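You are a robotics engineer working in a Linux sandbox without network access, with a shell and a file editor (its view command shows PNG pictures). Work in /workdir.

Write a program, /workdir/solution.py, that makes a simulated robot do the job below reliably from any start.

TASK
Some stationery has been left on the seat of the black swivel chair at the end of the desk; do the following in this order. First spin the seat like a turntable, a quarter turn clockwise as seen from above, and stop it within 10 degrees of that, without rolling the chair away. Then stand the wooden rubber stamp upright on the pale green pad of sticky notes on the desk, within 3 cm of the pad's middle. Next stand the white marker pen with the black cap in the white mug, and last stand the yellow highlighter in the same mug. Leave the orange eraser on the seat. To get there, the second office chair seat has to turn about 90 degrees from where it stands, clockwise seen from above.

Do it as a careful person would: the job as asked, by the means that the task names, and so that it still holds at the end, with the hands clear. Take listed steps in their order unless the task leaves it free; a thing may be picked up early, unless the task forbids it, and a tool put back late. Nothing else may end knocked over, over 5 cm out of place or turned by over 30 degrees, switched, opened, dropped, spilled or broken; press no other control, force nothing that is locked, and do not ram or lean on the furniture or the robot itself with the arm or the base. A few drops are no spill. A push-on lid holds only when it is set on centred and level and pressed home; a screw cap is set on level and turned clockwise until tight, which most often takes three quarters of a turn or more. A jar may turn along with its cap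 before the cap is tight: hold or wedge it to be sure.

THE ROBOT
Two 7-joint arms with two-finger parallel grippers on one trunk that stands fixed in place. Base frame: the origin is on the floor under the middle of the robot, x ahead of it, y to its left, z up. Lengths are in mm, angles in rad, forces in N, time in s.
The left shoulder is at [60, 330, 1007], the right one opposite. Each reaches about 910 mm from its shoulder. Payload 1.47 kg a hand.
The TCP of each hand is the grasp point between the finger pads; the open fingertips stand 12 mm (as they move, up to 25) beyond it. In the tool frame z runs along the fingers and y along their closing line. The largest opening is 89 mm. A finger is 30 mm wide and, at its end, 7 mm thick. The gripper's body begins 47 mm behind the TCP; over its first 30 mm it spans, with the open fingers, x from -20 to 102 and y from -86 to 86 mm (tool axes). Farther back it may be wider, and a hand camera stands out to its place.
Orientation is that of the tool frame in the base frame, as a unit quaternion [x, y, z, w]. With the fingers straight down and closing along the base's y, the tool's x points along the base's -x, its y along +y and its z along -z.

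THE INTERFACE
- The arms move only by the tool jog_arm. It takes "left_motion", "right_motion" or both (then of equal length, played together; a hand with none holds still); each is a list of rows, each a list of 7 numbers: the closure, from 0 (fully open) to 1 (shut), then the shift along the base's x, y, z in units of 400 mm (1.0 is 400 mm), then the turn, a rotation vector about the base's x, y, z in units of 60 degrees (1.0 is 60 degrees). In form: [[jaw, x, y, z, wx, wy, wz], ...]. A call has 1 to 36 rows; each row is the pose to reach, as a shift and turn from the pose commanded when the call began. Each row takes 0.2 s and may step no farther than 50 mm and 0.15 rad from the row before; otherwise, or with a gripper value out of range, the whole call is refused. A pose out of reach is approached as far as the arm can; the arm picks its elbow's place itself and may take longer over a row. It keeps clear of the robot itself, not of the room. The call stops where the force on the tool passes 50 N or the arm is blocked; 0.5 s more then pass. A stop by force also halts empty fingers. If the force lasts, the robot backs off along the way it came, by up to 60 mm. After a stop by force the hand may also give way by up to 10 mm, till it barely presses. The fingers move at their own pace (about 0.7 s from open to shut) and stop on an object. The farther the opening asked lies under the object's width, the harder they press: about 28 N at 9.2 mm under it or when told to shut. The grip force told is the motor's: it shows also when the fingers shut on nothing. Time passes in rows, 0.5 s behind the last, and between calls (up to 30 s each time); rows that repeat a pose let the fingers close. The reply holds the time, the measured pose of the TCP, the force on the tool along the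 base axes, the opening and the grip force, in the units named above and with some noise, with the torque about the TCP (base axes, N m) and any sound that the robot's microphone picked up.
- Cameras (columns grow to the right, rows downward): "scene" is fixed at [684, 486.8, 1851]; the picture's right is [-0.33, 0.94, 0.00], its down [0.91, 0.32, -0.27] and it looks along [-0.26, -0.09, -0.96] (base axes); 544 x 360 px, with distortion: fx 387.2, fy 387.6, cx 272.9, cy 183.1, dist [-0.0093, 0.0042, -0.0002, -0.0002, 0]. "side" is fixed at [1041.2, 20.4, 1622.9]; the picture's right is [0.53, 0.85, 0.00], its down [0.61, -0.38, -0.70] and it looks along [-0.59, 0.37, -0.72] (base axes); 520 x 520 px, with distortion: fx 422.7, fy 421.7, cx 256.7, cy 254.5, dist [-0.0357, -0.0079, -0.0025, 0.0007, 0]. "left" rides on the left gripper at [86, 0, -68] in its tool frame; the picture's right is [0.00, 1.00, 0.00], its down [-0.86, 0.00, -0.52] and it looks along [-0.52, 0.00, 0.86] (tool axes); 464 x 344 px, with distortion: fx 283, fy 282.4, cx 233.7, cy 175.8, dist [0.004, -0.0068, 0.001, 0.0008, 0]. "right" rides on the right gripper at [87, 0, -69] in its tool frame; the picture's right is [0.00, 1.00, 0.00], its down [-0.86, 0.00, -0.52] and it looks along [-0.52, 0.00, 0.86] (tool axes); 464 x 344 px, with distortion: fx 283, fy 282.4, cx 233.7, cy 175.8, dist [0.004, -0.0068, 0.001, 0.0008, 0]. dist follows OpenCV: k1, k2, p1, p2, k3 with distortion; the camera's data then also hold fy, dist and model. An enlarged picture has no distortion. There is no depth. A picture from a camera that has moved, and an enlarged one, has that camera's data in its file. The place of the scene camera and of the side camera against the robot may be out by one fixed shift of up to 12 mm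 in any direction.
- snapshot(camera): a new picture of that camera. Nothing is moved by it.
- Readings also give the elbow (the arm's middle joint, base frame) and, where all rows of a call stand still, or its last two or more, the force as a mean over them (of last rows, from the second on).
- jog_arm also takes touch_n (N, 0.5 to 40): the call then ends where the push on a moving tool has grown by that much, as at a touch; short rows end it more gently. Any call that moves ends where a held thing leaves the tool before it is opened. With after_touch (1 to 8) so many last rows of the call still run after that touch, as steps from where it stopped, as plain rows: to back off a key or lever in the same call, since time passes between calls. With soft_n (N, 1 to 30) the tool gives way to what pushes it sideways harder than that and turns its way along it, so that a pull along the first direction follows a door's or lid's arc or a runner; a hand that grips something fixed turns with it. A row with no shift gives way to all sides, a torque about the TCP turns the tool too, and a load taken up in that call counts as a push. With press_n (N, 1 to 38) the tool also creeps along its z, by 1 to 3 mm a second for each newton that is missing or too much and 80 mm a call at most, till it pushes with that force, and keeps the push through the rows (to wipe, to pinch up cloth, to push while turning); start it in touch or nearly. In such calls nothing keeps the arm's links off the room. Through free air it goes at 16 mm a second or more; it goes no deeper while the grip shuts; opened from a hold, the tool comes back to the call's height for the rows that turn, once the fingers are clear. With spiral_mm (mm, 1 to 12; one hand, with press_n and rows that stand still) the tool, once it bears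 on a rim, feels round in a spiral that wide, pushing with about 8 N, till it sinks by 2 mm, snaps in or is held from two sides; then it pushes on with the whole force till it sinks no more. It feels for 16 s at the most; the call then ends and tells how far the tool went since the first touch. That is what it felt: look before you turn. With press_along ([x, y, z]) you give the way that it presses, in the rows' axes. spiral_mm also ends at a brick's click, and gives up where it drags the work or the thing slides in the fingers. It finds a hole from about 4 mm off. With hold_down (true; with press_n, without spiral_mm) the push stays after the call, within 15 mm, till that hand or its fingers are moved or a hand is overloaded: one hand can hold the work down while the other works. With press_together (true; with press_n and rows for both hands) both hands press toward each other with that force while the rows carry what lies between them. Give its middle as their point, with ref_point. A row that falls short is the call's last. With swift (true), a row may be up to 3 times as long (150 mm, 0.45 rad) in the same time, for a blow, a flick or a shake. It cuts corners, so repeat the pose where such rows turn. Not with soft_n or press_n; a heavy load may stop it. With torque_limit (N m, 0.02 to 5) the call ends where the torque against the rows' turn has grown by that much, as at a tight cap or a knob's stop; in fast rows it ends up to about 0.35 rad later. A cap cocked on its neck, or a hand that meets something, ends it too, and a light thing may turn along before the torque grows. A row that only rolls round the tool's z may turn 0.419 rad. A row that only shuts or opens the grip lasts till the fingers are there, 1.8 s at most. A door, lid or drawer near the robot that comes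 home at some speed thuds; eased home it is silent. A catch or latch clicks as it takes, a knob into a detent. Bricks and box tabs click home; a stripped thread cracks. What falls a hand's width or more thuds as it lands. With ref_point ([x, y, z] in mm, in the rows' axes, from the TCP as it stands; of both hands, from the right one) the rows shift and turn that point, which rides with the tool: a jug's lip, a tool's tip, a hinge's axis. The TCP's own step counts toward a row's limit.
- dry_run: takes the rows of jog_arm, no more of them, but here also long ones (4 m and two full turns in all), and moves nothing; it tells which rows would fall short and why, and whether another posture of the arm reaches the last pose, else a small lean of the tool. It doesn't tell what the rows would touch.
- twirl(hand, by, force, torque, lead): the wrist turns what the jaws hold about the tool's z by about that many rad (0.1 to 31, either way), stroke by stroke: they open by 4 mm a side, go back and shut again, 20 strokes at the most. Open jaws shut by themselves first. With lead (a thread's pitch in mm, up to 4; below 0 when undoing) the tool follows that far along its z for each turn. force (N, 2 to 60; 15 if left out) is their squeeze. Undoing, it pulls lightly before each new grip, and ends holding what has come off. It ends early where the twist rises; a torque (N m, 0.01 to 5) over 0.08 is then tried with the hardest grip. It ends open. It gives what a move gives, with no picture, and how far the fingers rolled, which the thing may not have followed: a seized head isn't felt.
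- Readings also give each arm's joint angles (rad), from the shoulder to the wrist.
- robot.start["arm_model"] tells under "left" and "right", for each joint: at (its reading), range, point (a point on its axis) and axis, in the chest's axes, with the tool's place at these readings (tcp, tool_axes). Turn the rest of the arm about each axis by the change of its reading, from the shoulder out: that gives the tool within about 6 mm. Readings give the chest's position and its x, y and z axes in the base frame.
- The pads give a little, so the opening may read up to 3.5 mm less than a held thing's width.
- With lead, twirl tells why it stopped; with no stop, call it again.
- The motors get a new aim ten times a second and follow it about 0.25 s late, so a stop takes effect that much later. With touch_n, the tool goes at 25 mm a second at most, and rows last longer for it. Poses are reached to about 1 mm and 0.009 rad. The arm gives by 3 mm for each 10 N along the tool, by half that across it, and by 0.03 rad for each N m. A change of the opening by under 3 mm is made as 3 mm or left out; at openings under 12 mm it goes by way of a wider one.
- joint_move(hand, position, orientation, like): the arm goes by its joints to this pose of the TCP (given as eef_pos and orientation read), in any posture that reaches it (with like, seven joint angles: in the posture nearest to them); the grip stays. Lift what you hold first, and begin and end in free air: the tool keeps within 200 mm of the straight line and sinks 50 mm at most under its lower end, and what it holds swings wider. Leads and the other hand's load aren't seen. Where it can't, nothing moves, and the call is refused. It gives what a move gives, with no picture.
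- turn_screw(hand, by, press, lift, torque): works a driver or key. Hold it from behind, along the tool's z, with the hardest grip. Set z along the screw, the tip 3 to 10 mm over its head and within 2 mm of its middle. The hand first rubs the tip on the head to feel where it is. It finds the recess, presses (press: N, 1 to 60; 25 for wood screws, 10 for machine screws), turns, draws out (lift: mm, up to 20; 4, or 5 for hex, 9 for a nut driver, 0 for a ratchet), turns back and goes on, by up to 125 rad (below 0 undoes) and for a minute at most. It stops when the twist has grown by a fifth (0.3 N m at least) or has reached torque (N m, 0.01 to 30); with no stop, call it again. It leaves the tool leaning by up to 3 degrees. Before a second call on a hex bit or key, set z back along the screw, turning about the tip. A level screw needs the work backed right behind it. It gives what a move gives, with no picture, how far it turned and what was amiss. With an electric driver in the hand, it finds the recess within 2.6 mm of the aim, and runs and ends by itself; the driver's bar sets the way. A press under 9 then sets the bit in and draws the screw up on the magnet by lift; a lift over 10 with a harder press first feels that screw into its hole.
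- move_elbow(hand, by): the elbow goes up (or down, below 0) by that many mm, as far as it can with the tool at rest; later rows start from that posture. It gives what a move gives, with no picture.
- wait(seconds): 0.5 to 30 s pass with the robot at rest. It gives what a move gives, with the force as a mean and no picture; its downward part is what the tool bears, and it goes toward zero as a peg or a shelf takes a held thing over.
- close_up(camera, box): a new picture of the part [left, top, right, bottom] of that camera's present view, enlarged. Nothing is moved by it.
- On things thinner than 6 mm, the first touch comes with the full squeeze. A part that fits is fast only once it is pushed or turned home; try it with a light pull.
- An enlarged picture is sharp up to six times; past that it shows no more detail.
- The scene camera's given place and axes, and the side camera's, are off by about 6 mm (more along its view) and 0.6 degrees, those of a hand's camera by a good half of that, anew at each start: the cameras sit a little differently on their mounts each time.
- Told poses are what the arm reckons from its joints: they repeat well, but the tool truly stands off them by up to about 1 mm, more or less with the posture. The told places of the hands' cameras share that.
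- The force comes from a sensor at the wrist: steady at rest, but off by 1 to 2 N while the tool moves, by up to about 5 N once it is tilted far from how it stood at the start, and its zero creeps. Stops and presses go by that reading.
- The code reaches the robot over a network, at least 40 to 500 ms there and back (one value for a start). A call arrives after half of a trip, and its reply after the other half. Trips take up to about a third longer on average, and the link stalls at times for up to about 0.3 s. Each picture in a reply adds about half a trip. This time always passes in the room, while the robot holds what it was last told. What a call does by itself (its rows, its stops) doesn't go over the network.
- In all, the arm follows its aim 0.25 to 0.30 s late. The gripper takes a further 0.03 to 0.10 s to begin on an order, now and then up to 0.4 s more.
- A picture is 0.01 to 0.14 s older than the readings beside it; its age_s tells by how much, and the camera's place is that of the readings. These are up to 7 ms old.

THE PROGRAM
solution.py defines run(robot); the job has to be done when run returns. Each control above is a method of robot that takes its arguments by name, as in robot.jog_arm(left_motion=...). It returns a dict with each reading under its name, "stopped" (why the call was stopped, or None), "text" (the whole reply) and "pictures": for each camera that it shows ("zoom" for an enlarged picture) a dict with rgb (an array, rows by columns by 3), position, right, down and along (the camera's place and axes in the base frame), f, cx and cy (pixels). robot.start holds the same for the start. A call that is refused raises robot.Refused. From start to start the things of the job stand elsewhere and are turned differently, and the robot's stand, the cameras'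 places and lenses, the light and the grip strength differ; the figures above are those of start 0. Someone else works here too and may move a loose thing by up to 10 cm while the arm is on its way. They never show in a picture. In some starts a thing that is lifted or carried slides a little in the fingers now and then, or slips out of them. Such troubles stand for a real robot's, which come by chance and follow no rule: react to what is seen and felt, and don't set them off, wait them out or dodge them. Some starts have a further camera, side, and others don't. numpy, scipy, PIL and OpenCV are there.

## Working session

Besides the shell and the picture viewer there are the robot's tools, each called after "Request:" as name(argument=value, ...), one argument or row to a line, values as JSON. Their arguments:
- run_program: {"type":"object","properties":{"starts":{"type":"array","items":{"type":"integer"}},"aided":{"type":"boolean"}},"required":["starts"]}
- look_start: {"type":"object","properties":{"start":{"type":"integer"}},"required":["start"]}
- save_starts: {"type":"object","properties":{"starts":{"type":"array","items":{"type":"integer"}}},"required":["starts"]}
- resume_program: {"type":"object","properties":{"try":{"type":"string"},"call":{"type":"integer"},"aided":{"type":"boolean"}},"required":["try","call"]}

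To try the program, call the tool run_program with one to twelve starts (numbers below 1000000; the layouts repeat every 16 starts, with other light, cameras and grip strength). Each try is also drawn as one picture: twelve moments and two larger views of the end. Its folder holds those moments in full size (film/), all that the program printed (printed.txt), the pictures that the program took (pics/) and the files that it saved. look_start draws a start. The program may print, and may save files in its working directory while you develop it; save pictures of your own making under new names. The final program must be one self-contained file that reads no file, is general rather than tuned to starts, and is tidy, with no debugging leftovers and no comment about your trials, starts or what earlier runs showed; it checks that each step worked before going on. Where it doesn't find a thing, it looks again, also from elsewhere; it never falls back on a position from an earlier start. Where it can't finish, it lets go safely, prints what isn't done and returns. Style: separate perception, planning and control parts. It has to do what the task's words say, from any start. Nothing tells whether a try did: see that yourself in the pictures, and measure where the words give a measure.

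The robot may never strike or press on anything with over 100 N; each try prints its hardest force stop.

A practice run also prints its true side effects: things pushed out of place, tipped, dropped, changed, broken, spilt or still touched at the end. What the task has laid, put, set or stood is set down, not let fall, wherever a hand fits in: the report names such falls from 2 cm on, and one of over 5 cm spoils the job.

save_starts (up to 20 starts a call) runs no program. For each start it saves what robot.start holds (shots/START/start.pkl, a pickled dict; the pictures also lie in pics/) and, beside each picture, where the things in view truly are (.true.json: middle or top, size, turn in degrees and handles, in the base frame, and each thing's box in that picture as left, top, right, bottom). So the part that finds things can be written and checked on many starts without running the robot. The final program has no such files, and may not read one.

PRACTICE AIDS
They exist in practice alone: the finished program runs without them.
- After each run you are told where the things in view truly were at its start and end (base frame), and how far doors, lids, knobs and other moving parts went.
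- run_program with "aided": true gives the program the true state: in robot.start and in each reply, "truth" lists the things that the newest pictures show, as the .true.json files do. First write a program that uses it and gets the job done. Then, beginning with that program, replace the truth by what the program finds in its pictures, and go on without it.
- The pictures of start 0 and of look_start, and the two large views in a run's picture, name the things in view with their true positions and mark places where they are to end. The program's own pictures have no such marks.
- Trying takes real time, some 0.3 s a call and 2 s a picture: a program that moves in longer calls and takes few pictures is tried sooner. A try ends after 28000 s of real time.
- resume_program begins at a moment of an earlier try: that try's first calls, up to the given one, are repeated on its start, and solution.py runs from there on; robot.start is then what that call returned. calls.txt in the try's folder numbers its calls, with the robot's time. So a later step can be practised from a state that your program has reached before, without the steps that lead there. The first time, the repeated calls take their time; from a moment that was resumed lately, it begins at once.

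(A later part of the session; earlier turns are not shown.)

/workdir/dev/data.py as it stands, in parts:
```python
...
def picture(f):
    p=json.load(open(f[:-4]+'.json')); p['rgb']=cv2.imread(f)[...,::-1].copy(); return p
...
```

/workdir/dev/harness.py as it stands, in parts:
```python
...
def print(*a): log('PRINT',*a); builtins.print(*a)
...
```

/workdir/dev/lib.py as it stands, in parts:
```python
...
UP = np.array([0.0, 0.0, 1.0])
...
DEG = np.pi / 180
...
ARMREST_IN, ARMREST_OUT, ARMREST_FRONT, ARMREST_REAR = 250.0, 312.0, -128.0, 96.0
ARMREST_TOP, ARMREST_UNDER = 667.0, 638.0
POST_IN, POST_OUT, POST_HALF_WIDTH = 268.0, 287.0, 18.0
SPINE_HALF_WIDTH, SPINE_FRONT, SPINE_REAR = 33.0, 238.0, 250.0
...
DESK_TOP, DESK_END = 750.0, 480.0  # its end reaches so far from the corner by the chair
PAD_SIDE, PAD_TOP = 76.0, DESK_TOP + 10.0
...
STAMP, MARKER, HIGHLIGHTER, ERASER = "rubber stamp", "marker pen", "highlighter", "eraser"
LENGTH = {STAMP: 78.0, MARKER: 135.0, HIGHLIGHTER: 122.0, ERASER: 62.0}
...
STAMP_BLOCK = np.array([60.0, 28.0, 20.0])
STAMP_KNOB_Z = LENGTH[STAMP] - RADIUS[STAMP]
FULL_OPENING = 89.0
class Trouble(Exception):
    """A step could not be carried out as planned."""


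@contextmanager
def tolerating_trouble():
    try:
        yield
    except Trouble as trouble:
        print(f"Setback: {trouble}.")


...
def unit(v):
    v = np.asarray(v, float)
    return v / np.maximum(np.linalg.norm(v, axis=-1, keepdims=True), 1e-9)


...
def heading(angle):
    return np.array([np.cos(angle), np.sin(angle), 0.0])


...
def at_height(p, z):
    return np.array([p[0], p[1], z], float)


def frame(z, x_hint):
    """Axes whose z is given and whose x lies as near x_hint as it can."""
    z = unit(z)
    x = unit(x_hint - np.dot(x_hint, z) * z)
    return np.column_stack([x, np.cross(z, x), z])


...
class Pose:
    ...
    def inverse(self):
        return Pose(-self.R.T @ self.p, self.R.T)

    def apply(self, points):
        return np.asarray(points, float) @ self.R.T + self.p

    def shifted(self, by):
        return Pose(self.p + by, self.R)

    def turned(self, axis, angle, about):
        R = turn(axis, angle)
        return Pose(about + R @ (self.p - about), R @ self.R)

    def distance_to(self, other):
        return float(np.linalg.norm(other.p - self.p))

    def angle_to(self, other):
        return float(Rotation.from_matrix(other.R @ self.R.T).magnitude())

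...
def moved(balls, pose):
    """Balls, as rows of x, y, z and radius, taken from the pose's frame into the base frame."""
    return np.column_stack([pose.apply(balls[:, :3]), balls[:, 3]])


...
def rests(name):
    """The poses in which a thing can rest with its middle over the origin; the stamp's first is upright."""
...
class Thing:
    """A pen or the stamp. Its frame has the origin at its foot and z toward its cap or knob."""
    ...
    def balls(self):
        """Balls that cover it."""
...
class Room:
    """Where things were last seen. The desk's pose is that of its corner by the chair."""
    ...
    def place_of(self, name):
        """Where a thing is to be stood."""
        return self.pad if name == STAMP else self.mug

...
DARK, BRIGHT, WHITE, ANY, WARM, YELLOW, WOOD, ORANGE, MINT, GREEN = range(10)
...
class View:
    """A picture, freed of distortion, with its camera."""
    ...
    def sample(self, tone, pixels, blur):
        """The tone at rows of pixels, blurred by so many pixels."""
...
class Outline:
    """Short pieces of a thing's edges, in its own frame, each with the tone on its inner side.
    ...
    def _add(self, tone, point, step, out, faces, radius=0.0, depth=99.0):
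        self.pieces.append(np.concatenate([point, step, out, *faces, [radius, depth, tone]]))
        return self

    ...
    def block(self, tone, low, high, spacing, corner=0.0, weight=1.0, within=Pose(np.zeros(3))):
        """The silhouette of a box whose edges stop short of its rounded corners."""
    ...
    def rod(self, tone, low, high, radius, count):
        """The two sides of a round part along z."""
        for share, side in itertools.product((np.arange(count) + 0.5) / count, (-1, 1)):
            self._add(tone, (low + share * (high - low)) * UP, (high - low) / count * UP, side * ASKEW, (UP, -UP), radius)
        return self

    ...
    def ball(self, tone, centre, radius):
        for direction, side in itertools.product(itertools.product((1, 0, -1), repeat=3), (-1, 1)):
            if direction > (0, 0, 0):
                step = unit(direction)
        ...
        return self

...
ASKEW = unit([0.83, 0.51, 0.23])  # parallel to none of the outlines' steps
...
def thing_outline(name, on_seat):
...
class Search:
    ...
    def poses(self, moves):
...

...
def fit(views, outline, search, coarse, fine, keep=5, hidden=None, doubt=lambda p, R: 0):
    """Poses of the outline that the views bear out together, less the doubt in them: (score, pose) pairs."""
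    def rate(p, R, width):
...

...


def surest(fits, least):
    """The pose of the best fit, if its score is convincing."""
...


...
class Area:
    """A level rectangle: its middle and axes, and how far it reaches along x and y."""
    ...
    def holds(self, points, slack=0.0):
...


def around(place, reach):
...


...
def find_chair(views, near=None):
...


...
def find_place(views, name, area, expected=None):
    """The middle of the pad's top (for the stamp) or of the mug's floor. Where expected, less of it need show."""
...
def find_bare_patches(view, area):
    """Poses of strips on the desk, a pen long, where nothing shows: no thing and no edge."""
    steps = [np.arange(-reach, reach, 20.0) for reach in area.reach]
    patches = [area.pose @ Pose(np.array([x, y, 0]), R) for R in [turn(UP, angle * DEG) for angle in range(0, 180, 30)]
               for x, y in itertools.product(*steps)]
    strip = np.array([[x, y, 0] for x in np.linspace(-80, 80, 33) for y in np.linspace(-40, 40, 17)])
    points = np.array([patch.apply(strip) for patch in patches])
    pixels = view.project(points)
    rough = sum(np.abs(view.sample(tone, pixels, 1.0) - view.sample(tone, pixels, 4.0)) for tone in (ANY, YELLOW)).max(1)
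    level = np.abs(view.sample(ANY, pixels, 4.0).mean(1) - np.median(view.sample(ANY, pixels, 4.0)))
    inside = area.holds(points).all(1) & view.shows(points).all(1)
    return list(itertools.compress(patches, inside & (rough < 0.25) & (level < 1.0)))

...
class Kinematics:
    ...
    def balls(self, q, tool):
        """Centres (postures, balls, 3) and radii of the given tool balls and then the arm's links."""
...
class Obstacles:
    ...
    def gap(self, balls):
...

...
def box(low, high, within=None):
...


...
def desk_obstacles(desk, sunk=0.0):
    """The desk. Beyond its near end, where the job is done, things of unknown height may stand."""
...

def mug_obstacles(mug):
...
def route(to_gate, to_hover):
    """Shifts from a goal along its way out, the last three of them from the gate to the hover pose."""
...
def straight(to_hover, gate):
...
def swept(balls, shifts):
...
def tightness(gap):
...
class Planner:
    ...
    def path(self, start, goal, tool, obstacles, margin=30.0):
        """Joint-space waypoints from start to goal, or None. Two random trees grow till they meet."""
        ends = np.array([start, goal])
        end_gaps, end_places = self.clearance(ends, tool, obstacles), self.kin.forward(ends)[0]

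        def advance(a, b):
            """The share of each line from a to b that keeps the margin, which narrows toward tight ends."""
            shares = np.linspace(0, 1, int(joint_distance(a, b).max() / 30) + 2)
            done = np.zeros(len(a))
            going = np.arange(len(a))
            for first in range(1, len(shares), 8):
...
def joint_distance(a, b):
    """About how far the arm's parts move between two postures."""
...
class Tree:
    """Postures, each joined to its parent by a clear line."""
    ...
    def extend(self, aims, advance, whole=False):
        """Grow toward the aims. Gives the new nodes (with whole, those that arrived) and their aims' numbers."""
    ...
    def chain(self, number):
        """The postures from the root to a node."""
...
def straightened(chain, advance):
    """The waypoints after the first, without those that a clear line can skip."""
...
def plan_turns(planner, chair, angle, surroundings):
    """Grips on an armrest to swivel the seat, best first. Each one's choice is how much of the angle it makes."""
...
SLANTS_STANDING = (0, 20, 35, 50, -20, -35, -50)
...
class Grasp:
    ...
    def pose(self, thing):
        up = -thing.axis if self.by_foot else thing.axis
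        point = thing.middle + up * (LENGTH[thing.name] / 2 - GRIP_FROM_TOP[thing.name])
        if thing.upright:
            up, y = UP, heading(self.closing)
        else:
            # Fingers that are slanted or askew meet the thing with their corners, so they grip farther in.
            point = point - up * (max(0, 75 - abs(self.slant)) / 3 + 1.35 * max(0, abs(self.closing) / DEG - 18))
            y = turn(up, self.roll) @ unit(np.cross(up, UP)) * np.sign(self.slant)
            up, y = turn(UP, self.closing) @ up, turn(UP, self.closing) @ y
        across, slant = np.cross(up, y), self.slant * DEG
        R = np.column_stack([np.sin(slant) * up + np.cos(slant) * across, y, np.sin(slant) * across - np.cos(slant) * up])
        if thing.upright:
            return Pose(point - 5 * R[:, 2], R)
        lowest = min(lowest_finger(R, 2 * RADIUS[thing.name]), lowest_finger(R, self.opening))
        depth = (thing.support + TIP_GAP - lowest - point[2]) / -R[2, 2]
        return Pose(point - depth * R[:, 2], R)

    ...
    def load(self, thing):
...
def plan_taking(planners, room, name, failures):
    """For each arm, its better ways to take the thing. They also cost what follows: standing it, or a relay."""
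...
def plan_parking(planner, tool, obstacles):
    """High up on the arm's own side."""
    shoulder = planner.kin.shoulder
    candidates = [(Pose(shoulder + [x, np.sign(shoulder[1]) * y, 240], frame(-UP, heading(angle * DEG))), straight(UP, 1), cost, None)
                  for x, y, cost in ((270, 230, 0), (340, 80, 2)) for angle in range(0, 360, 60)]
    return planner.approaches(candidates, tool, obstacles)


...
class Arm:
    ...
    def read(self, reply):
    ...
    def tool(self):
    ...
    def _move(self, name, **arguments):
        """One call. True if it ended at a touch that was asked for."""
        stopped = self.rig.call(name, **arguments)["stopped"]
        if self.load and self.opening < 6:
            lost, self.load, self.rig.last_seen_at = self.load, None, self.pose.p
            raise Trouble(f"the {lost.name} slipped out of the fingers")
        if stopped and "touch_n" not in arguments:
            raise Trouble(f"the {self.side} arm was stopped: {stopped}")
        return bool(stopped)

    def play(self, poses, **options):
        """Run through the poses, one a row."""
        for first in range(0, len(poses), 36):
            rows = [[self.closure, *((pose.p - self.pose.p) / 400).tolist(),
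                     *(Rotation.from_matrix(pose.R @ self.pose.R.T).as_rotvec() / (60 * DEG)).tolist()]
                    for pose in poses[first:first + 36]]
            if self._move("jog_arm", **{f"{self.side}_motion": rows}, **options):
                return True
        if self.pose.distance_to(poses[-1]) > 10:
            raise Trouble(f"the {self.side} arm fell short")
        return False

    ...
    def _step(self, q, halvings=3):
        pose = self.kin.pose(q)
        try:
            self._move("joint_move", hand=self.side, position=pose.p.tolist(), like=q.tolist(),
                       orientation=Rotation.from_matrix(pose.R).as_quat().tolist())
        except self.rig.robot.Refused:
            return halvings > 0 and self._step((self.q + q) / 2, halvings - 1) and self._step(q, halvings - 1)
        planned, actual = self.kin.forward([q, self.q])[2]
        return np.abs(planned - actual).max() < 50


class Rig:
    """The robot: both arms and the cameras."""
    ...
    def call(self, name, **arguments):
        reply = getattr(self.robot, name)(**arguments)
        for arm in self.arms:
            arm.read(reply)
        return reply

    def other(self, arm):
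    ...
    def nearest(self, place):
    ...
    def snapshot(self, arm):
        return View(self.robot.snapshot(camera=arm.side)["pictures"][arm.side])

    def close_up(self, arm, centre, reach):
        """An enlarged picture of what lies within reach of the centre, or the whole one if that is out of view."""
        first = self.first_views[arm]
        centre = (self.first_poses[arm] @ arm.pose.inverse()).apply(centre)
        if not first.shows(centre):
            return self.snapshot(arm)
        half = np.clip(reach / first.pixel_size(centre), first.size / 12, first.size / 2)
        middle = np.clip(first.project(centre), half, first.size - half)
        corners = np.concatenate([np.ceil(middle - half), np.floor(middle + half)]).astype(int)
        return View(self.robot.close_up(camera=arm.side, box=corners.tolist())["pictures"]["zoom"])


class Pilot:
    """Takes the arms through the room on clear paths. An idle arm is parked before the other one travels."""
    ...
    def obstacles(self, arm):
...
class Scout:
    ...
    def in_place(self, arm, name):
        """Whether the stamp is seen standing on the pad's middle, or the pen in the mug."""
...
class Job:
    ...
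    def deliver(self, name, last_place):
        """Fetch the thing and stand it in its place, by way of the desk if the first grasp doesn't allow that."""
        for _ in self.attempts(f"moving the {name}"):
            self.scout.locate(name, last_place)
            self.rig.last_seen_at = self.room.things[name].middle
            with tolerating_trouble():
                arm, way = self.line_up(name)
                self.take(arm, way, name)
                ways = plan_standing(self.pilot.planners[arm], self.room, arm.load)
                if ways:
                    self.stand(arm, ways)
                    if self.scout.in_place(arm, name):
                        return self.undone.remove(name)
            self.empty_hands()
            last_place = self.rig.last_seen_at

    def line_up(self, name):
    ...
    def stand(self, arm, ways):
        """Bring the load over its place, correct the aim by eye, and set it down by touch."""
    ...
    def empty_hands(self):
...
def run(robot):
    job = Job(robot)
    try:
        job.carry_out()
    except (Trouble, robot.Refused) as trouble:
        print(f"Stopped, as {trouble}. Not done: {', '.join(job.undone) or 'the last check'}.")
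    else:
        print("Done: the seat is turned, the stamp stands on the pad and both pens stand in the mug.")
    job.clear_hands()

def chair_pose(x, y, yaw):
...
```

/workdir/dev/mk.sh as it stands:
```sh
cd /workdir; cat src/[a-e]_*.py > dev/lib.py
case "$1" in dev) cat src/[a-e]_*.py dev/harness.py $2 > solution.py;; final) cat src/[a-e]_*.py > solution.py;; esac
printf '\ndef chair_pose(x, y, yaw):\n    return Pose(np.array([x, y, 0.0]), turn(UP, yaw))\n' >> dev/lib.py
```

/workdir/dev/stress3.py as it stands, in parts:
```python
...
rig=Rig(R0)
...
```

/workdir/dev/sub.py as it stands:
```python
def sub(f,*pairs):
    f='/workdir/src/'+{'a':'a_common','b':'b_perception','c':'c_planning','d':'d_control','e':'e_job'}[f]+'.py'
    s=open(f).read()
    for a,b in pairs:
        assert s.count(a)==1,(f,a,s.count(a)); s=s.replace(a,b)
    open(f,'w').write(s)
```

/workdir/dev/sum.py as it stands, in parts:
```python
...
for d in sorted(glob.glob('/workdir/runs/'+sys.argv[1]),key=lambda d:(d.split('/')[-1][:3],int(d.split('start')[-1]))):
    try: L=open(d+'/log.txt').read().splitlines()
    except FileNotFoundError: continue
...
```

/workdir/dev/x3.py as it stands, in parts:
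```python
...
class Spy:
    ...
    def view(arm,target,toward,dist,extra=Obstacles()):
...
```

```bash
cd /workdir; awk 'length>120{print FILENAME":"FNR": "length}' src/*.py | wc -l; awk 'length>120{print FILENAME":"FNR": "$0}' src/*.py; sed -n 296,312p src/c_planning.py; python3 -m pyflakes dev/lib.py 2>&1 | head; python3 - <<'E'
import re,ast,glob
s=''.join(open(f).read() for f in sorted(glob.glob('/workdir/src/[a-e]_*.py')))
t=ast.parse(s)
names=set()
for n in ast.walk(t):
    if isinstance(n,(ast.FunctionDef,ast.ClassDef)): names.add(n.name)
    if isinstance(n,ast.Name) and isinstance(n.ctx,ast.Store): names.add(n.id)
    if isinstance(n,ast.Attribute) and isinstance(n.ctx,ast.Store): names.add(n.attr)
    if isinstance(n,ast.arg): names.add(n.arg)
for n in sorted(names):
    if len(re.findall(r'\b'+n+r'\b',s))<2: print('unused',n)
E
```

```text
31
src/b_perception.py:36:             maps = cv2.initUndistortRectifyMap(K, np.array(picture["dist"], float), None, K, rgb.shape[1::-1], cv2.CV_32FC1)
src/b_perception.py:98:             self._add(tone, (low + share * (high - low)) * UP, (high - low) / count * UP, side * ASKEW, (UP, -UP), radius)
src/b_perception.py:160:         shape.block(DARK, [left + 3, ARMREST_FRONT, ARMREST_UNDER], [right - 3, ARMREST_REAR, ARMREST_TOP - 3], 45, corner=12)
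src/b_perception.py:163:     shape.block(DARK, [-SPINE_HALF_WIDTH, SPINE_FRONT, 420], [SPINE_HALF_WIDTH, SPINE_REAR, 580], 40, corner=30, weight=4)
src/b_perception.py:178:     return Outline().block(MINT, [-PAD_SIDE / 2, -PAD_SIDE / 2, DESK_TOP - PAD_TOP + 4], [PAD_SIDE / 2, PAD_SIDE / 2, 0], 16, corner=2)
src/b_perception.py:197:         return shape.rod(WOOD, STAMP_BLOCK[2] + 4, STAMP_KNOB_Z - radius - 3, 7, 2).ball(WOOD, STAMP_KNOB_Z * UP, radius)
src/b_perception.py:233:         grid = np.stack(np.meshgrid(*[np.linspace(-r, r, 1 + 2 * int(np.ceil(r / coarse))) for r in reach]), -1).reshape(-1, 6)
src/b_perception.py:234:         scores = np.concatenate([rate(*self.poses(part), coarse) for part in np.array_split(grid, 1 + len(grid) // 2000)])
src/b_perception.py:284:     return Area(Pose(at_height(desk.apply([DESK_END / 2, -DESK_END / 2, 0]), DESK_TOP), desk.R), (DESK_END / 2, DESK_END / 2))
src/b_perception.py:346:         search = area.search(rest.shifted(area.pose.p), np.pi / 2 if Thing(name, rest).upright else np.pi, LENGTH[name] / 3)
src/b_perception.py:378:     pose = surest(fit(views, thing_outline(load.name, False), search, 5, 1.5, 4, by_fingers, doubt), 0.17 if load.name == STAMP else 0.33)
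src/b_perception.py:413:     rough = sum(np.abs(view.sample(tone, pixels, 1.0) - view.sample(tone, pixels, 4.0)) for tone in (ANY, YELLOW)).max(1)
src/c_planning.py:166:         boxes += [box([side * ARMREST_IN, ARMREST_FRONT, ARMREST_UNDER], [side * ARMREST_OUT, ARMREST_REAR, ARMREST_TOP], chair),
src/c_planning.py:167:                   box([side * (POST_IN - 5), -POST_HALF_WIDTH - 5, 380], [side * (POST_OUT + 5), POST_HALF_WIDTH + 5, ARMREST_UNDER], chair)]
src/c_planning.py:173:     return Obstacles([box([0, -2000, -DESK_TOP], [2000, 0, -sunk], desk), box([0, -2000, 0], [2000, -DESK_END - 250, 280], desk),
src/c_planning.py:310:             aims = aims + rng.uniform(0, 0.5, (40, 1)) * (other.nodes[0] - aims) + rng.normal(size=(40, 7)) * rng.uniform(0.1, 0.5, (40, 1))
src/c_planning.py:316:                     chains = [(growing.chain(fresh[k]) + other.chain(m)[::-1])[::1 - 2 * (attempt % 2)] for m, k in zip(met, source)]
src/c_planning.py:317:                     return straightened(np.array(min(chains, key=lambda c: joint_distance(np.array(c[1:]), np.array(c[:-1])).sum())), advance)
src/c_planning.py:366:         candidates.append((grip, straight(-110 * grip.R[:, 2], 50), abs(along) / 40 + abs(across) / 6 + 0.5 * (y > 70), None))
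src/c_planning.py:427:         R = np.column_stack([np.sin(slant) * up + np.cos(slant) * across, y, np.sin(slant) * across - np.cos(slant) * up])
src/c_planning.py:436:         return thing if thing.name == STAMP else replace(thing, pose=thing.pose.turned(UP, self.closing, self.pose(thing).p))
src/c_planning.py:443:         return area.holds(swung.middle) and obstacles.gap(np.concatenate([swung.balls(), (swung.balls() + thing.balls()) / 2])) > -3
src/c_planning.py:459:         return [[Grasp(False, slant, closing * DEG, 0, opening) for slant in SLANTS_STANDING for closing in range(0, 360, 20)]]
src/c_planning.py:479:         outs = [(0.0, straight(120 * unit(UP + along), gate)), (0.5, route(gate * along, gate * along + 55 * UP + 90 * inward))]
src/c_planning.py:481:         cost, out = min(((extra + tightness(gap) / 2, out) for (extra, out), gap in zip(outs, gaps)), key=lambda pair: pair[0])
src/c_planning.py:530:     candidates = [(patch.turned(UP, about, patch.p) @ rest @ load.pose.inverse(), straight(120 * UP, 35), cost(patch) + 4 * rank, None)
src/c_planning.py:576:     candidates = [(Pose(shoulder + [x, np.sign(shoulder[1]) * y, 240], frame(-UP, heading(angle * DEG))), straight(UP, 1), cost, None)
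src/d_control.py:85:         self._move("jog_arm", soft_n=3, **{f"{self.side}_motion": [[1 - each / FULL_OPENING] + 6 * [0] for each in openings]})
src/e_job.py:116:             place = find_place([self.rig.close_up(watcher, expected + 30 * UP, 190)], name, around(expected, 130), expected)
src/e_job.py:195:         ways = plan_turns(self.pilot.planners[arm], room.chair, angle, desk_obstacles(room.desk) + mug_obstacles(room.mug))
src/e_job.py:288:             settled = arm.pose.distance_to(way.gate) < 4 + 2 * attempt and arm.pose.angle_to(way.gate) < (4 + attempt) * DEG
                needed = np.minimum(margin, (end_gaps - 3 + 0.1 * away).min(1))
                count = np.cumprod((self.clearance(q, tool, obstacles) >= needed).reshape(len(going), -1), 1).sum(1)
                done[going] = shares[first - 1 + count]
                going = going[count == len(part)]
                if not len(going):
                    break
            return done

        if advance(ends[:1], ends[1:])[0] == 1:
            return [goal]
        rng, trees = np.random.default_rng(0), [Tree(start), Tree(goal)]
        for attempt in range(24):
            growing, other = trees[attempt % 2], trees[1 - attempt % 2]
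            aims = growing.nodes[rng.integers(len(growing.nodes), size=40)]
            aims = aims + rng.uniform(0, 0.5, (40, 1)) * (other.nodes[0] - aims) + rng.normal(size=(40, 7)) * rng.uniform(0.1, 0.5, (40, 1))
            aims = np.clip(aims, self.kin.limits[:, 0] + 0.15, self.kin.limits[:, 1] - 0.15)
            fresh, _ = growing.extend(aims, advance)
python3.13: No module named pyflakes
unused __add__
unused __matmul__
```

```bash
cd /workdir; cp -r src my/bak3; sh dev/mk.sh; cp dev/lib.py my/lib_before_tidy.py; python3 - <<'E'
import sys; sys.path.insert(0,'dev')
from sub import sub
sub('a',
('''    """A step could not be carried out as planned."""

''','''    """A step could not be carried out as planned."""


class Refusal(Trouble):
    """The robot refused a call, and nothing moved."""

'''))
sub('b',
('''            maps = cv2.initUndistortRectifyMap(K, np.array(picture["dist"], float), None, K, rgb.shape[1::-1], cv2.CV_32FC1)
''','''            distortion = np.array(picture["dist"], float)
            maps = cv2.initUndistortRectifyMap(K, distortion, None, K, rgb.shape[1::-1], cv2.CV_32FC1)
'''),
('''        for share, side in itertools.product((np.arange(count) + 0.5) / count, (-1, 1)):
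            self._add(tone, (low + share * (high - low)) * UP, (high - low) / count * UP, side * ASKEW, (UP, -UP), radius)
''','''        step = (high - low) / count
        for z, side in itertools.product(low + (np.arange(count) + 0.5) * step, (-1, 1)):
            self._add(tone, z * UP, step * UP, side * ASKEW, (UP, -UP), radius)
'''),
('''        shape.block(DARK, [left + 3, ARMREST_FRONT, ARMREST_UNDER], [right - 3, ARMREST_REAR, ARMREST_TOP - 3], 45, corner=12)
''','''        shape.block(DARK, [left + 3, ARMREST_FRONT, ARMREST_UNDER], [right - 3, ARMREST_REAR, ARMREST_TOP - 3],
                    45, corner=12)
'''),
('''    shape.block(DARK, [-SPINE_HALF_WIDTH, SPINE_FRONT, 420], [SPINE_HALF_WIDTH, SPINE_REAR, 580], 40, corner=30, weight=4)
''','''    shape.block(DARK, [-SPINE_HALF_WIDTH, SPINE_FRONT, 420], [SPINE_HALF_WIDTH, SPINE_REAR, 580],
                40, corner=30, weight=4)
'''),
('''    return Outline().block(MINT, [-PAD_SIDE / 2, -PAD_SIDE / 2, DESK_TOP - PAD_TOP + 4], [PAD_SIDE / 2, PAD_SIDE / 2, 0], 16, corner=2)
''','''    half = PAD_SIDE / 2
    return Outline().block(MINT, [-half, -half, DESK_TOP - PAD_TOP + 4], [half, half, 0], 16, corner=2)
'''),
('''        return shape.rod(WOOD, STAMP_BLOCK[2] + 4, STAMP_KNOB_Z - radius - 3, 7, 2).ball(WOOD, STAMP_KNOB_Z * UP, radius)
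''','''        shape.rod(WOOD, STAMP_BLOCK[2] + 4, STAMP_KNOB_Z - radius - 3, 7, 2)
        return shape.ball(WOOD, STAMP_KNOB_Z * UP, radius)
'''),
('''        grid = np.stack(np.meshgrid(*[np.linspace(-r, r, 1 + 2 * int(np.ceil(r / coarse))) for r in reach]), -1).reshape(-1, 6)
        scores = np.concatenate([rate(*self.poses(part), coarse) for part in np.array_split(grid, 1 + len(grid) // 2000)])
''','''        steps = [np.linspace(-r, r, 1 + 2 * int(np.ceil(r / coarse))) for r in reach]
        grid = np.stack(np.meshgrid(*steps), -1).reshape(-1, 6)
        parts = np.array_split(grid, 1 + len(grid) // 2000)
        scores = np.concatenate([rate(*self.poses(part), coarse) for part in parts])
'''),
('''    return Area(Pose(at_height(desk.apply([DESK_END / 2, -DESK_END / 2, 0]), DESK_TOP), desk.R), (DESK_END / 2, DESK_END / 2))
''','''    half = DESK_END / 2
    return Area(Pose(at_height(desk.apply([half, -half, 0]), DESK_TOP), desk.R), (half, half))
'''),
('''        search = area.search(rest.shifted(area.pose.p), np.pi / 2 if Thing(name, rest).upright else np.pi, LENGTH[name] / 3)
''','''        spin = np.pi / 2 if Thing(name, rest).upright else np.pi
        search = area.search(rest.shifted(area.pose.p), spin, LENGTH[name] / 3)
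'''),
('''    pose = surest(fit(views, thing_outline(load.name, False), search, 5, 1.5, 4, by_fingers, doubt), 0.17 if load.name == STAMP else 0.33)
''','''    fits = fit(views, thing_outline(load.name, False), search, 5, 1.5, 4, by_fingers, doubt)
    pose = surest(fits, 0.17 if load.name == STAMP else 0.33)
'''),
('''    rough = sum(np.abs(view.sample(tone, pixels, 1.0) - view.sample(tone, pixels, 4.0)) for tone in (ANY, YELLOW)).max(1)
''','''    rough = sum(np.abs(view.sample(tone, pixels, 1.0) - view.sample(tone, pixels, 4.0)) for tone in (ANY, YELLOW))
'''),
('''inside & (rough < 0.25)''','''inside & (rough.max(1) < 0.25)'''))
sub('c',
('''        boxes += [box([side * ARMREST_IN, ARMREST_FRONT, ARMREST_UNDER], [side * ARMREST_OUT, ARMREST_REAR, ARMREST_TOP], chair),
                  box([side * (POST_IN - 5), -POST_HALF_WIDTH - 5, 380], [side * (POST_OUT + 5), POST_HALF_WIDTH + 5, ARMREST_UNDER], chair)]
''','''        boxes += [box([side * ARMREST_IN, ARMREST_FRONT, ARMREST_UNDER],
                      [side * ARMREST_OUT, ARMREST_REAR, ARMREST_TOP], chair),
                  box([side * (POST_IN - 5), -POST_HALF_WIDTH - 5, 380],
                      [side * (POST_OUT + 5), POST_HALF_WIDTH + 5, ARMREST_UNDER], chair)]
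'''),
('''[2000, 0, -sunk], desk), box([0, -2000, 0]''','''[2000, 0, -sunk], desk),
                      box([0, -2000, 0]'''),
('''        """Joint-space waypoints from start to goal, or None. Two random trees grow till they meet."""
''','''        """Joint-space waypoints from start to goal, or None."""
'''),
('''        rng, trees = np.random.default_rng(0), [Tree(start), Tree(goal)]
        for attempt in range(24):
            growing, other = trees[attempt % 2], trees[1 - attempt % 2]
            aims = growing.nodes[rng.integers(len(growing.nodes), size=40)]
            aims = aims + rng.uniform(0, 0.5, (40, 1)) * (other.nodes[0] - aims) + rng.normal(size=(40, 7)) * rng.uniform(0.1, 0.5, (40, 1))
            aims = np.clip(aims, self.kin.limits[:, 0] + 0.15, self.kin.limits[:, 1] - 0.15)
            fresh, _ = growing.extend(aims, advance)
            if len(fresh):
                met, source = other.extend(growing.nodes[fresh], advance, whole=True)
                if len(met):
                    chains = [(growing.chain(fresh[k]) + other.chain(m)[::-1])[::1 - 2 * (attempt % 2)] for m, k in zip(met, source)]
                    return straightened(np.array(min(chains, key=lambda c: joint_distance(np.array(c[1:]), np.array(c[:-1])).sum())), advance)
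        return None
''','''        chains = self._detours(start, goal, advance)
        if not chains:
            return None
        return straightened(min(chains, key=lambda chain: joint_distance(chain[1:], chain[:-1]).sum()), advance)

    def _detours(self, start, goal, advance, rounds=24, batch=40):
        """Chains of postures from start to goal. Two random trees grow in turn till they meet."""
        rng, trees = np.random.default_rng(0), (Tree(start), Tree(goal))
        for growing, other in itertools.islice(itertools.cycle([trees, trees[::-1]]), rounds):
            aims = growing.nodes[rng.integers(len(growing.nodes), size=batch)]
            aims = aims + rng.uniform(0, 0.5, (batch, 1)) * (other.nodes[0] - aims)
            aims = aims + rng.normal(size=(batch, 7)) * rng.uniform(0.1, 0.5, (batch, 1))
            aims = np.clip(aims, self.kin.limits[:, 0] + 0.15, self.kin.limits[:, 1] - 0.15)
            fresh, _ = growing.extend(aims, advance)
            if len(fresh):
                met, source = other.extend(growing.nodes[fresh], advance, whole=True)
                chains = [np.array(growing.chain(fresh[k]) + other.chain(m)[::-1]) for m, k in zip(met, source)]
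                if chains:
                    return chains if growing is trees[0] else [chain[::-1] for chain in chains]
        return []
'''),
('''        candidates.append((grip, straight(-110 * grip.R[:, 2], 50), abs(along) / 40 + abs(across) / 6 + 0.5 * (y > 70), None))
''','''        cost = abs(along) / 40 + abs(across) / 6 + 0.5 * (y > 70)
        candidates.append((grip, straight(-110 * grip.R[:, 2], 50), cost, None))
'''),
('''        across, slant = np.cross(up, y), self.slant * DEG
        R = np.column_stack([np.sin(slant) * up + np.cos(slant) * across, y, np.sin(slant) * across - np.cos(slant) * up])
''','''        across, sine, cosine = np.cross(up, y), np.sin(self.slant * DEG), np.cos(self.slant * DEG)
        R = np.column_stack([sine * up + cosine * across, y, sine * across - cosine * up])
'''),
('''        return thing if thing.name == STAMP else replace(thing, pose=thing.pose.turned(UP, self.closing, self.pose(thing).p))
''','''        if thing.name == STAMP:
            return thing
        return replace(thing, pose=thing.pose.turned(UP, self.closing, self.pose(thing).p))
'''),
('''        return area.holds(swung.middle) and obstacles.gap(np.concatenate([swung.balls(), (swung.balls() + thing.balls()) / 2])) > -3
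''','''        halfway = (swung.balls() + thing.balls()) / 2
        return area.holds(swung.middle) and obstacles.gap(np.concatenate([swung.balls(), halfway])) > -3
'''),
('''0, opening) for slant in SLANTS_STANDING for closing in range(0, 360, 20)]]''','''0, opening)
                 for slant, closing in itertools.product(SLANTS_STANDING, range(0, 360, 20))]]'''),
('''        outs = [(0.0, straight(120 * unit(UP + along), gate)), (0.5, route(gate * along, gate * along + 55 * UP + 90 * inward))]
        gaps = [min(obstacles.gap(swept(hand, out[1:])), obstacles.gap(swept(load, out[-2:]))) for _, out in outs]
        cost, out = min(((extra + tightness(gap) / 2, out) for (extra, out), gap in zip(outs, gaps)), key=lambda pair: pair[0])
        return (goal, out, grasp.cost(thing) + cost, grasp) if max(gaps) > 2 else None
''','''        outs = [straight(120 * unit(UP + along), gate), route(gate * along, gate * along + 55 * UP + 90 * inward)]
        gaps = [min(obstacles.gap(swept(hand, out[1:])), obstacles.gap(swept(load, out[-2:]))) for out in outs]
        costs = grasp.cost(thing) + tightness(np.array(gaps)) / 2 + [0.0, 0.5]
        return (goal, outs[costs.argmin()], costs.min(), grasp) if max(gaps) > 2 else None
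'''),
('''    candidates = [(patch.turned(UP, about, patch.p) @ rest @ load.pose.inverse(), straight(120 * UP, 35), cost(patch) + 4 * rank, None)
''','''    out = straight(120 * UP, 35)
    candidates = [(patch.turned(UP, about, patch.p) @ rest @ load.pose.inverse(), out, cost(patch) + 4 * rank, None)
'''),
('''    shoulder = planner.kin.shoulder
    candidates = [(Pose(shoulder + [x, np.sign(shoulder[1]) * y, 240], frame(-UP, heading(angle * DEG))), straight(UP, 1), cost, None)
''','''    shoulder, out = planner.kin.shoulder, straight(UP, 1)
    candidates = [(Pose(shoulder + [x, np.sign(shoulder[1]) * y, 240], frame(-UP, heading(angle * DEG))), out, cost, None)
'''))
sub('d',
('''        self._move("jog_arm", soft_n=3, **{f"{self.side}_motion": [[1 - each / FULL_OPENING] + 6 * [0] for each in openings]})
''','''        self._jog([[1 - opening / FULL_OPENING] + 6 * [0] for opening in openings], soft_n=3)
'''),
('''            if self._move("jog_arm", **{f"{self.side}_motion": rows}, **options):
''','''            if self._jog(rows, **options):
'''),
('''    def play(self, poses, **options):
''','''    def _jog(self, rows, **options):
        return self._move("jog_arm", **{f"{self.side}_motion": rows}, **options)

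    def play(self, poses, **options):
'''),
('''        stopped = self.rig.call(name, **arguments)["stopped"]
''','''        reply = self.rig.call(name, **arguments)
        for arm in self.rig.arms:
            arm.read(reply)
        stopped = reply["stopped"]
'''),
('''        except self.rig.robot.Refused:
''','''        except Refusal:
'''),
('''        reply = getattr(self.robot, name)(**arguments)
        for arm in self.arms:
            arm.read(reply)
        return reply
''','''        try:
            return getattr(self.robot, name)(**arguments)
        except self.robot.Refused as refused:
            raise Refusal(f"the robot refused {name}") from refused
'''),
('''View(self.robot.snapshot(camera=arm.side)["pictures"][arm.side])''','''View(self.call("snapshot", camera=arm.side)["pictures"][arm.side])'''),
('''View(self.robot.close_up(camera=arm.side, box=corners.tolist())["pictures"]["zoom"])''','''View(self.call("close_up", camera=arm.side, box=corners.tolist())["pictures"]["zoom"])'''))
sub('e',
('''            place = find_place([self.rig.close_up(watcher, expected + 30 * UP, 190)], name, around(expected, 130), expected)
''','''            view = self.rig.close_up(watcher, expected + 30 * UP, 190)
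            place = find_place([view], name, around(expected, 130), expected)
'''),
('''        ways = plan_turns(self.pilot.planners[arm], room.chair, angle, desk_obstacles(room.desk) + mug_obstacles(room.mug))
''','''        surroundings = desk_obstacles(room.desk) + mug_obstacles(room.mug)
        ways = plan_turns(self.pilot.planners[arm], room.chair, angle, surroundings)
'''),
('''            settled = arm.pose.distance_to(way.gate) < 4 + 2 * attempt and arm.pose.angle_to(way.gate) < (4 + attempt) * DEG
''','''            settled = (arm.pose.distance_to(way.gate) < 4 + 2 * attempt
                       and arm.pose.angle_to(way.gate) < (4 + attempt) * DEG)
'''),
('''    except (Trouble, robot.Refused) as trouble:''','''    except Trouble as trouble:'''))
E
awk 'length>120{print FILENAME":"FNR": "$0}' src/*.py; sh dev/mk.sh final; python3 -c "import solution"; cat dev/stress3.py | head -60
```

```text
src/c_planning.py:592:     candidates = [(Pose(shoulder + [x, np.sign(shoulder[1]) * y, 240], frame(-UP, heading(angle * DEG))), out, cost, None)
# random seat layouts: stress3.py a b [ymax]
import sys,time,pickle; sys.path.insert(0,'dev')
from recs import *
st=pickle.load(open('shots/0/start.pkl','rb'))
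class R0: start=st
rig=Rig(R0)
def layout(seed,ymax=175):
    rng=np.random.default_rng(seed); piv=[(500,450),(500,450),(500,400),(600,250)][seed%4]
    ch=chair_pose(*piv,-np.pi/2); corner=at_height(ch.p+[-266,-383,0],DESK_TOP)
    room=Room(chair=ch,desk=Pose(corner),bin=at_height(ch.p+[275,-654,0],BIN_RIM))
    while True:
        room.pad=at_height(corner+[rng.uniform(80,240),rng.uniform(-330,-40),0],PAD_TOP); room.mug=at_height(corner+[rng.uniform(150,400),rng.uniform(-290,-40),0],MUG_FLOOR)
        if np.linalg.norm(room.pad-room.mug)>120: break
    for name in (STAMP,MARKER,HIGHLIGHTER,ERASER):
        while True:
            c=at_height(ch.apply([rng.uniform(-205,205),rng.uniform(-200,ymax),0]),SEAT_TOP)
            t=Thing(name,rests(name)[0].shifted(c).turned(UP,rng.uniform(0,6.28),c))
            if seat_area(ch).holds(t.balls()[:,:3],20).all() and all(Obstacles(balls=[o.balls()]).gap(t.balls())>20 for o in room.things.values()): break
        room.things[name]=t
    return room
if __name__=='__main__':
  n=0;costs=[]
  for seed in range(int(sys.argv[1]),int(sys.argv[2])):
    room=layout(seed,float(sys.argv[3]) if len(sys.argv)>3 else 175); pilot=Pilot(rig,room)
    for name in (STAMP,MARKER,HIGHLIGHTER):
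        t=room.things[name]; t0=time.time()
        plans=plan_taking(pilot.planners,room,name,[])
        w=min([p[0] for p in plans.values()],key=lambda w:w.cost) if plans else None
        costs.append(w.cost if w else 99)
        if w is None or w.cost>9:
            near=min((Obstacles(balls=[o.balls()]).gap(t.balls()),o.name[:3]) for o in room.things.values() if o is not t and o.support==SEAT_TOP)
            print(seed,name[:3],room.chair.p[1],room.chair.inverse().apply(t.middle)[:2].round(),'%d'%((azimuth(t.axis)/DEG+90)%180),'near %d %s'%near,'NONE' if w is None else '%.0f%s %s'%(w.cost,'W'*(w.choice.opening>60),w.choice.slant),'%.1fs'%(time.time()-t0),flush=True)
        room.things.pop(name)
  c=np.array(costs); print('n',len(c),'none',(c==99).sum(),'>9',(c>9).sum())
```

```bash
cd /workdir; for f in $(grep -l 'slipped\|has been moved\|no longer' runs/*/log.txt); do echo "$f: $(grep -B6 'PRINT.*\(slipped\|has been moved\|no longer\)' $f | grep 'PRINT\| take\| stand \| release\| lay_down\|STOP' | sed 's/; the commanded.*//; s/jog_arm stopped//; s/PRINT Setback//' | tr -s ' ' | tr '\n' '|' | cut -c1-230)"; done | sed 's#runs/##; s#/log.txt##'
```

```text
011_start0:  77 137s take left marker pen 80| 85 150s PRINT Trying again: the marker pen has been moved| 89 155s take left marker pen 80| 97 168s PRINT Trying again: the marker pen has been moved|101 173s take left marker pen 80|109 186s PRIN
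018_start10: 153 277s PRINT Trying again: the highlighter has been moved|
018_start15: 140 238s take left highlighter 70|149 258s PRINT Trying again: the highlighter has been moved|
018_start5: 120 227s take left highlighter 60|129 245s PRINT Trying again: the highlighter has been moved|134 252s take left highlighter 60|143 271s PRINT Trying again: the highlighter has been moved|148 278s take left highlighter 60|157 297s
021_start114: 114 208s STOP in row 7 (left hand): the held thing left the tool|114 208s PRINT Trying again: the highlighter slipped out of the fingers|128 231s STOP in row 5 (left hand): the held thing left the tool|128 231s PRINT Trying again:
021_start123:  90 153s STOP in row 6 (left hand): the held thing left the tool| 90 153s PRINT Trying again: the marker pen slipped out of the fingers|104 178s PRINT Trying again: the marker pen has been moved|
021_start128:  78 158s STOP in row 6 (left hand): the held thing left the tool| 78 158s PRINT Trying again: the marker pen slipped out of the fingers|
022_start1:  68 156s PRINT Trying again: the rubber stamp has been moved|
022_start15:  70 136s PRINT Trying again: the rubber stamp has been moved|
023_start6:  59 123s take left rubber stamp| 63 131s PRINT Trying again: the rubber stamp has been moved|
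025_start300:  78 135s take left marker pen| 84 145s STOP in row 4 (left hand): the held thing left the tool| 84 145s : the marker pen slipped out of the fingers.|
025_start307: 113 219s take left highlighter|119 231s STOP in row 4 (left hand): the held thing left the tool|119 231s : the highlighter slipped out of the fingers.|
025_start308: 119 222s take left highlighter|125 234s STOP in row 4 (left hand): the held thing left the tool|125 234s : the highlighter slipped out of the fingers.|
026_start320: 144 315s take left highlighter|147 329s : the highlighter has been moved.|
026_start321:  91 189s : the marker pen is no longer where it was.|101 207s : the marker pen is no longer where it was.|111 226s : the marker pen is no longer where it was.|121 244s : the marker pen is no longer where it was.|131 262s : the mar
026_start325:  78 159s take left marker pen| 81 166s : the marker pen has been moved.| 89 180s take left marker pen| 92 187s : the marker pen has been moved.|142 287s take left marker pen|145 297s : the marker pen has been moved.|155 319s take 
026_start328: 138 264s : the marker pen is no longer where it was.|148 281s : the marker pen is no longer where it was.|158 298s : the marker pen is no longer where it was.|168 314s : the marker pen is no longer where it was.|
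028_start324:  85 155s take left marker pen| 90 166s STOP in row 7 (left hand): the held thing left the tool| 90 166s : the marker pen slipped out of the fingers.|150 285s stand left|151 286s STOP joint_move stopped (left hand): the held thing 
029_start313: 110 200s take left highlighter|115 212s STOP in row 4 (left hand): the held thing left the tool|115 212s : the highlighter slipped out of the fingers.|
029_start321:  77 157s take left marker pen| 82 170s STOP in row 8 (left hand): the held thing left the tool| 82 170s : the marker pen slipped out of the fingers.| 91 188s take left marker pen| 96 200s STOP in row 7 (left hand): the held thing 
029_start325: 107 224s take left highlighter|112 236s STOP in row 4 (left hand): the held thing left the tool|112 236s : the highlighter slipped out of the fingers.|
030_start366:  75 137s take left marker pen| 80 147s STOP in row 6 (left hand): the held thing left the tool| 80 147s : the marker pen slipped out of the fingers.|
```

```bash
cd /workdir; grep -A28 ' 14[0-9] .*take' runs/028_start324/log.txt | cut -c1-170 | head -50; grep -c . runs/028_start324/printed.txt; cat runs/028_start324/printed.txt | cut -c1-300; sed -n 146,153p runs/028_start324/calls.txt | cut -c1-200
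```

```text
4
Setback: the marker pen slipped out of the fingers.
Setback: the marker pen slipped out of the fingers.
Setback: the highlighter has been moved.
Done: the seat is turned, the stamp stands on the pad and both pens stand in the mug.
146 278.3 s jog_arm
147 278.5 s snapshot
148 281.8 s jog_arm
149 282.9 s jog_arm
150 285.0 s jog_arm
151 285.9 s joint_move
152 287.6 s joint_move
153 289.1 s joint_move
```

```bash
cd /workdir; awk '$1>=144 && $1<=185' runs/028_start324/log.txt | grep -v ' at \| chair ' | cut -c1-170 | head -40
```

```text
145  272s    resting marker pen 0.79 [-0. -5.  1.] tilt 0 true 36
145  272s   way left Grasp(by_foot=False, slant=80, closing=0.0, roll=0.0, opening=42.0) cost 1.7
145  272s take left marker pen
147  278s    again  0.58 [-3.4 -3.9  1. ] tilt 0 true 36
148  282s   feel False [-1.1  0.  -0.7] [-0.5  0.1  0.5]
149  283s   grip 19.6 [-0.2 -0.5  0.7]
150  285s stand left
151  286s STOP joint_move stopped (left hand): the held thing left the tool; the commanded pose is now the measured one
151  286s OFFPATH left 192 from [0.66, 0.53, 0.11, 1.51, 0.07, 1.24, 0.75] like [0.61, 0.59, 0.28, 1.51, 0.25, 0.81, 0.27] got [0.66, 0.53, 0.11, 1.51, 0.07, 1.24, 0.75]
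151  286s PRINT Setback: the marker pen slipped out of the fingers.
155  291s    resting marker pen 0.86 [-2.1 -6.1  1. ] tilt 0 true 54
160  303s    resting marker pen 0.79 [-0.7 -3.9  1. ] tilt 0 true 54
160  303s   way left Grasp(by_foot=False, slant=80, closing=0.0, roll=0.0, opening=42.0) cost 1.7
160  303s take left marker pen
162  308s    again  0.56 [-3.6 -3.8  1. ] tilt 0 true 54
163  311s   feel False [0.7 0.1 0.1] [-0.5  0.4  0.5]
164  313s   grip 18.0 [-0.3  0.4  0.6]
165  315s stand left
171  323s    place marker pen 0.76 [-3.4 -9.7]
172  323s    held  0.74 est [-0.4 -1.8 -5.1] guess [0.6 1.7 1.6] tilt est 80 guess 80 true 84
174  326s    place marker pen 0.73 [-3.3 -9.4]
175  326s    held  0.69 est [ 0.  -0.3 -5.1] guess [-0.4 -2.1 -4.9] tilt est 81 guess 80 true 84
178  337s   feel True [ 0.5 -0.1 23.4] [-0.3 -0.1  1.2]
178  337s release left
```

```bash
cd /workdir; python3 - <<'E'
import sys; sys.path.insert(0,'dev')
from sub import sub
sub('c',
('''    shoulder, out = planner.kin.shoulder, straight(UP, 1)
    candidates = [(Pose(shoulder + [x, np.sign(shoulder[1]) * y, 240], frame(-UP, heading(angle * DEG))), out, cost, None)
''','''    shoulder, out = planner.kin.shoulder, straight(UP, 1)
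    side = np.sign(shoulder[1])
    candidates = [(Pose(shoulder + [x, side * y, 240], frame(-UP, heading(angle * DEG))), out, cost, None)
'''))
sub('e',
('''            self.rig.last_seen_at = self.room.things[name].middle
            with tolerating_trouble():
''','''            self.rig.last_seen_at = self.room.things[name].middle
            arm = self.rig.nearest(self.room.place_of(name))
            with tolerating_trouble():
'''),
('''                    self.stand(arm, ways)
                    if self.scout.in_place(arm, name):
                        return self.undone.remove(name)
            self.empty_hands()
            last_place = self.rig.last_seen_at
''','''                    self.stand(arm, ways)
            self.empty_hands()
            last_place = self.rig.last_seen_at
            if around(self.room.place_of(name), 80).holds(last_place) and self.scout.in_place(arm, name):
                return self.undone.remove(name)
'''))
E
awk 'length>120{print FILENAME":"FNR": "$0}' src/*.py; sh dev/mk.sh final; python3 -c "import solution"
cat > /tmp/eq.py <<'E'
# behaviour check of the tidied code against the copy from before
import sys,pickle,importlib.util,numpy as np
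def load(n,p):
    s=importlib.util.spec_from_file_location(n,p); m=importlib.util.module_from_spec(s); sys.modules[n]=m; s.loader.exec_module(m); return m
st=pickle.load(open('shots/0/start.pkl','rb'))
class R0: start=st
def go(m):
    out=[]
    rig=m.Rig(R0); v=list(rig.first_views.values())
    c=m.find_chair(v); out.append(c.p)
    for seed in range(3):
        rng=np.random.default_rng(seed); ch=m.chair_pose(500,450,-np.pi/2); corner=m.at_height(ch.p+[-266,-383,0],750)
        room=m.Room(chair=ch,desk=m.Pose(corner),bin=m.at_height(ch.p+[275,-654,0],m.BIN_RIM),pad=m.at_height(corner+[120,-200,0],m.PAD_TOP),mug=m.at_height(corner+[300,-120,0],m.MUG_FLOOR))
        for name in m.LENGTH:
            c=m.at_height(ch.apply([rng.uniform(-170,170),rng.uniform(-170,130),0]),m.SEAT_TOP)
            room.things[name]=m.Thing(name,m.rests(name)[0].shifted(c).turned(m.UP,rng.uniform(0,6.28),c))
        pilot=m.Pilot(rig,room)
        for name in (m.STAMP,m.MARKER):
            for arm,ways in m.plan_taking(pilot.planners,room,name,[]).items():
                out.append([w.cost for w in ways[:5]]); 
                p=pilot.planners[arm].path(arm.q,ways[0].q,arm.tool(),pilot.obstacles(arm)); out.append(np.ravel(p if p else [0]))
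    for n in m.LENGTH: out.append(np.ravel(m.thing_outline(n,False).pieces))
    return out
a,b=go(load('old','my/lib_before_tidy.py')),go(load('new','dev/lib.py'))
print(len(a),len(b),[len(x) for x in a]); print(max(np.abs(np.subtract(x,y)).max() for x,y in zip(a,b)))
E
python3 /tmp/eq.py
```

```text
17 17 [3, 5, 7, 5, 14, 5, 14, 5, 7, 5, 7, 5, 14, 1116, 1260, 792, 864]
1.4210854715202004e-14
```

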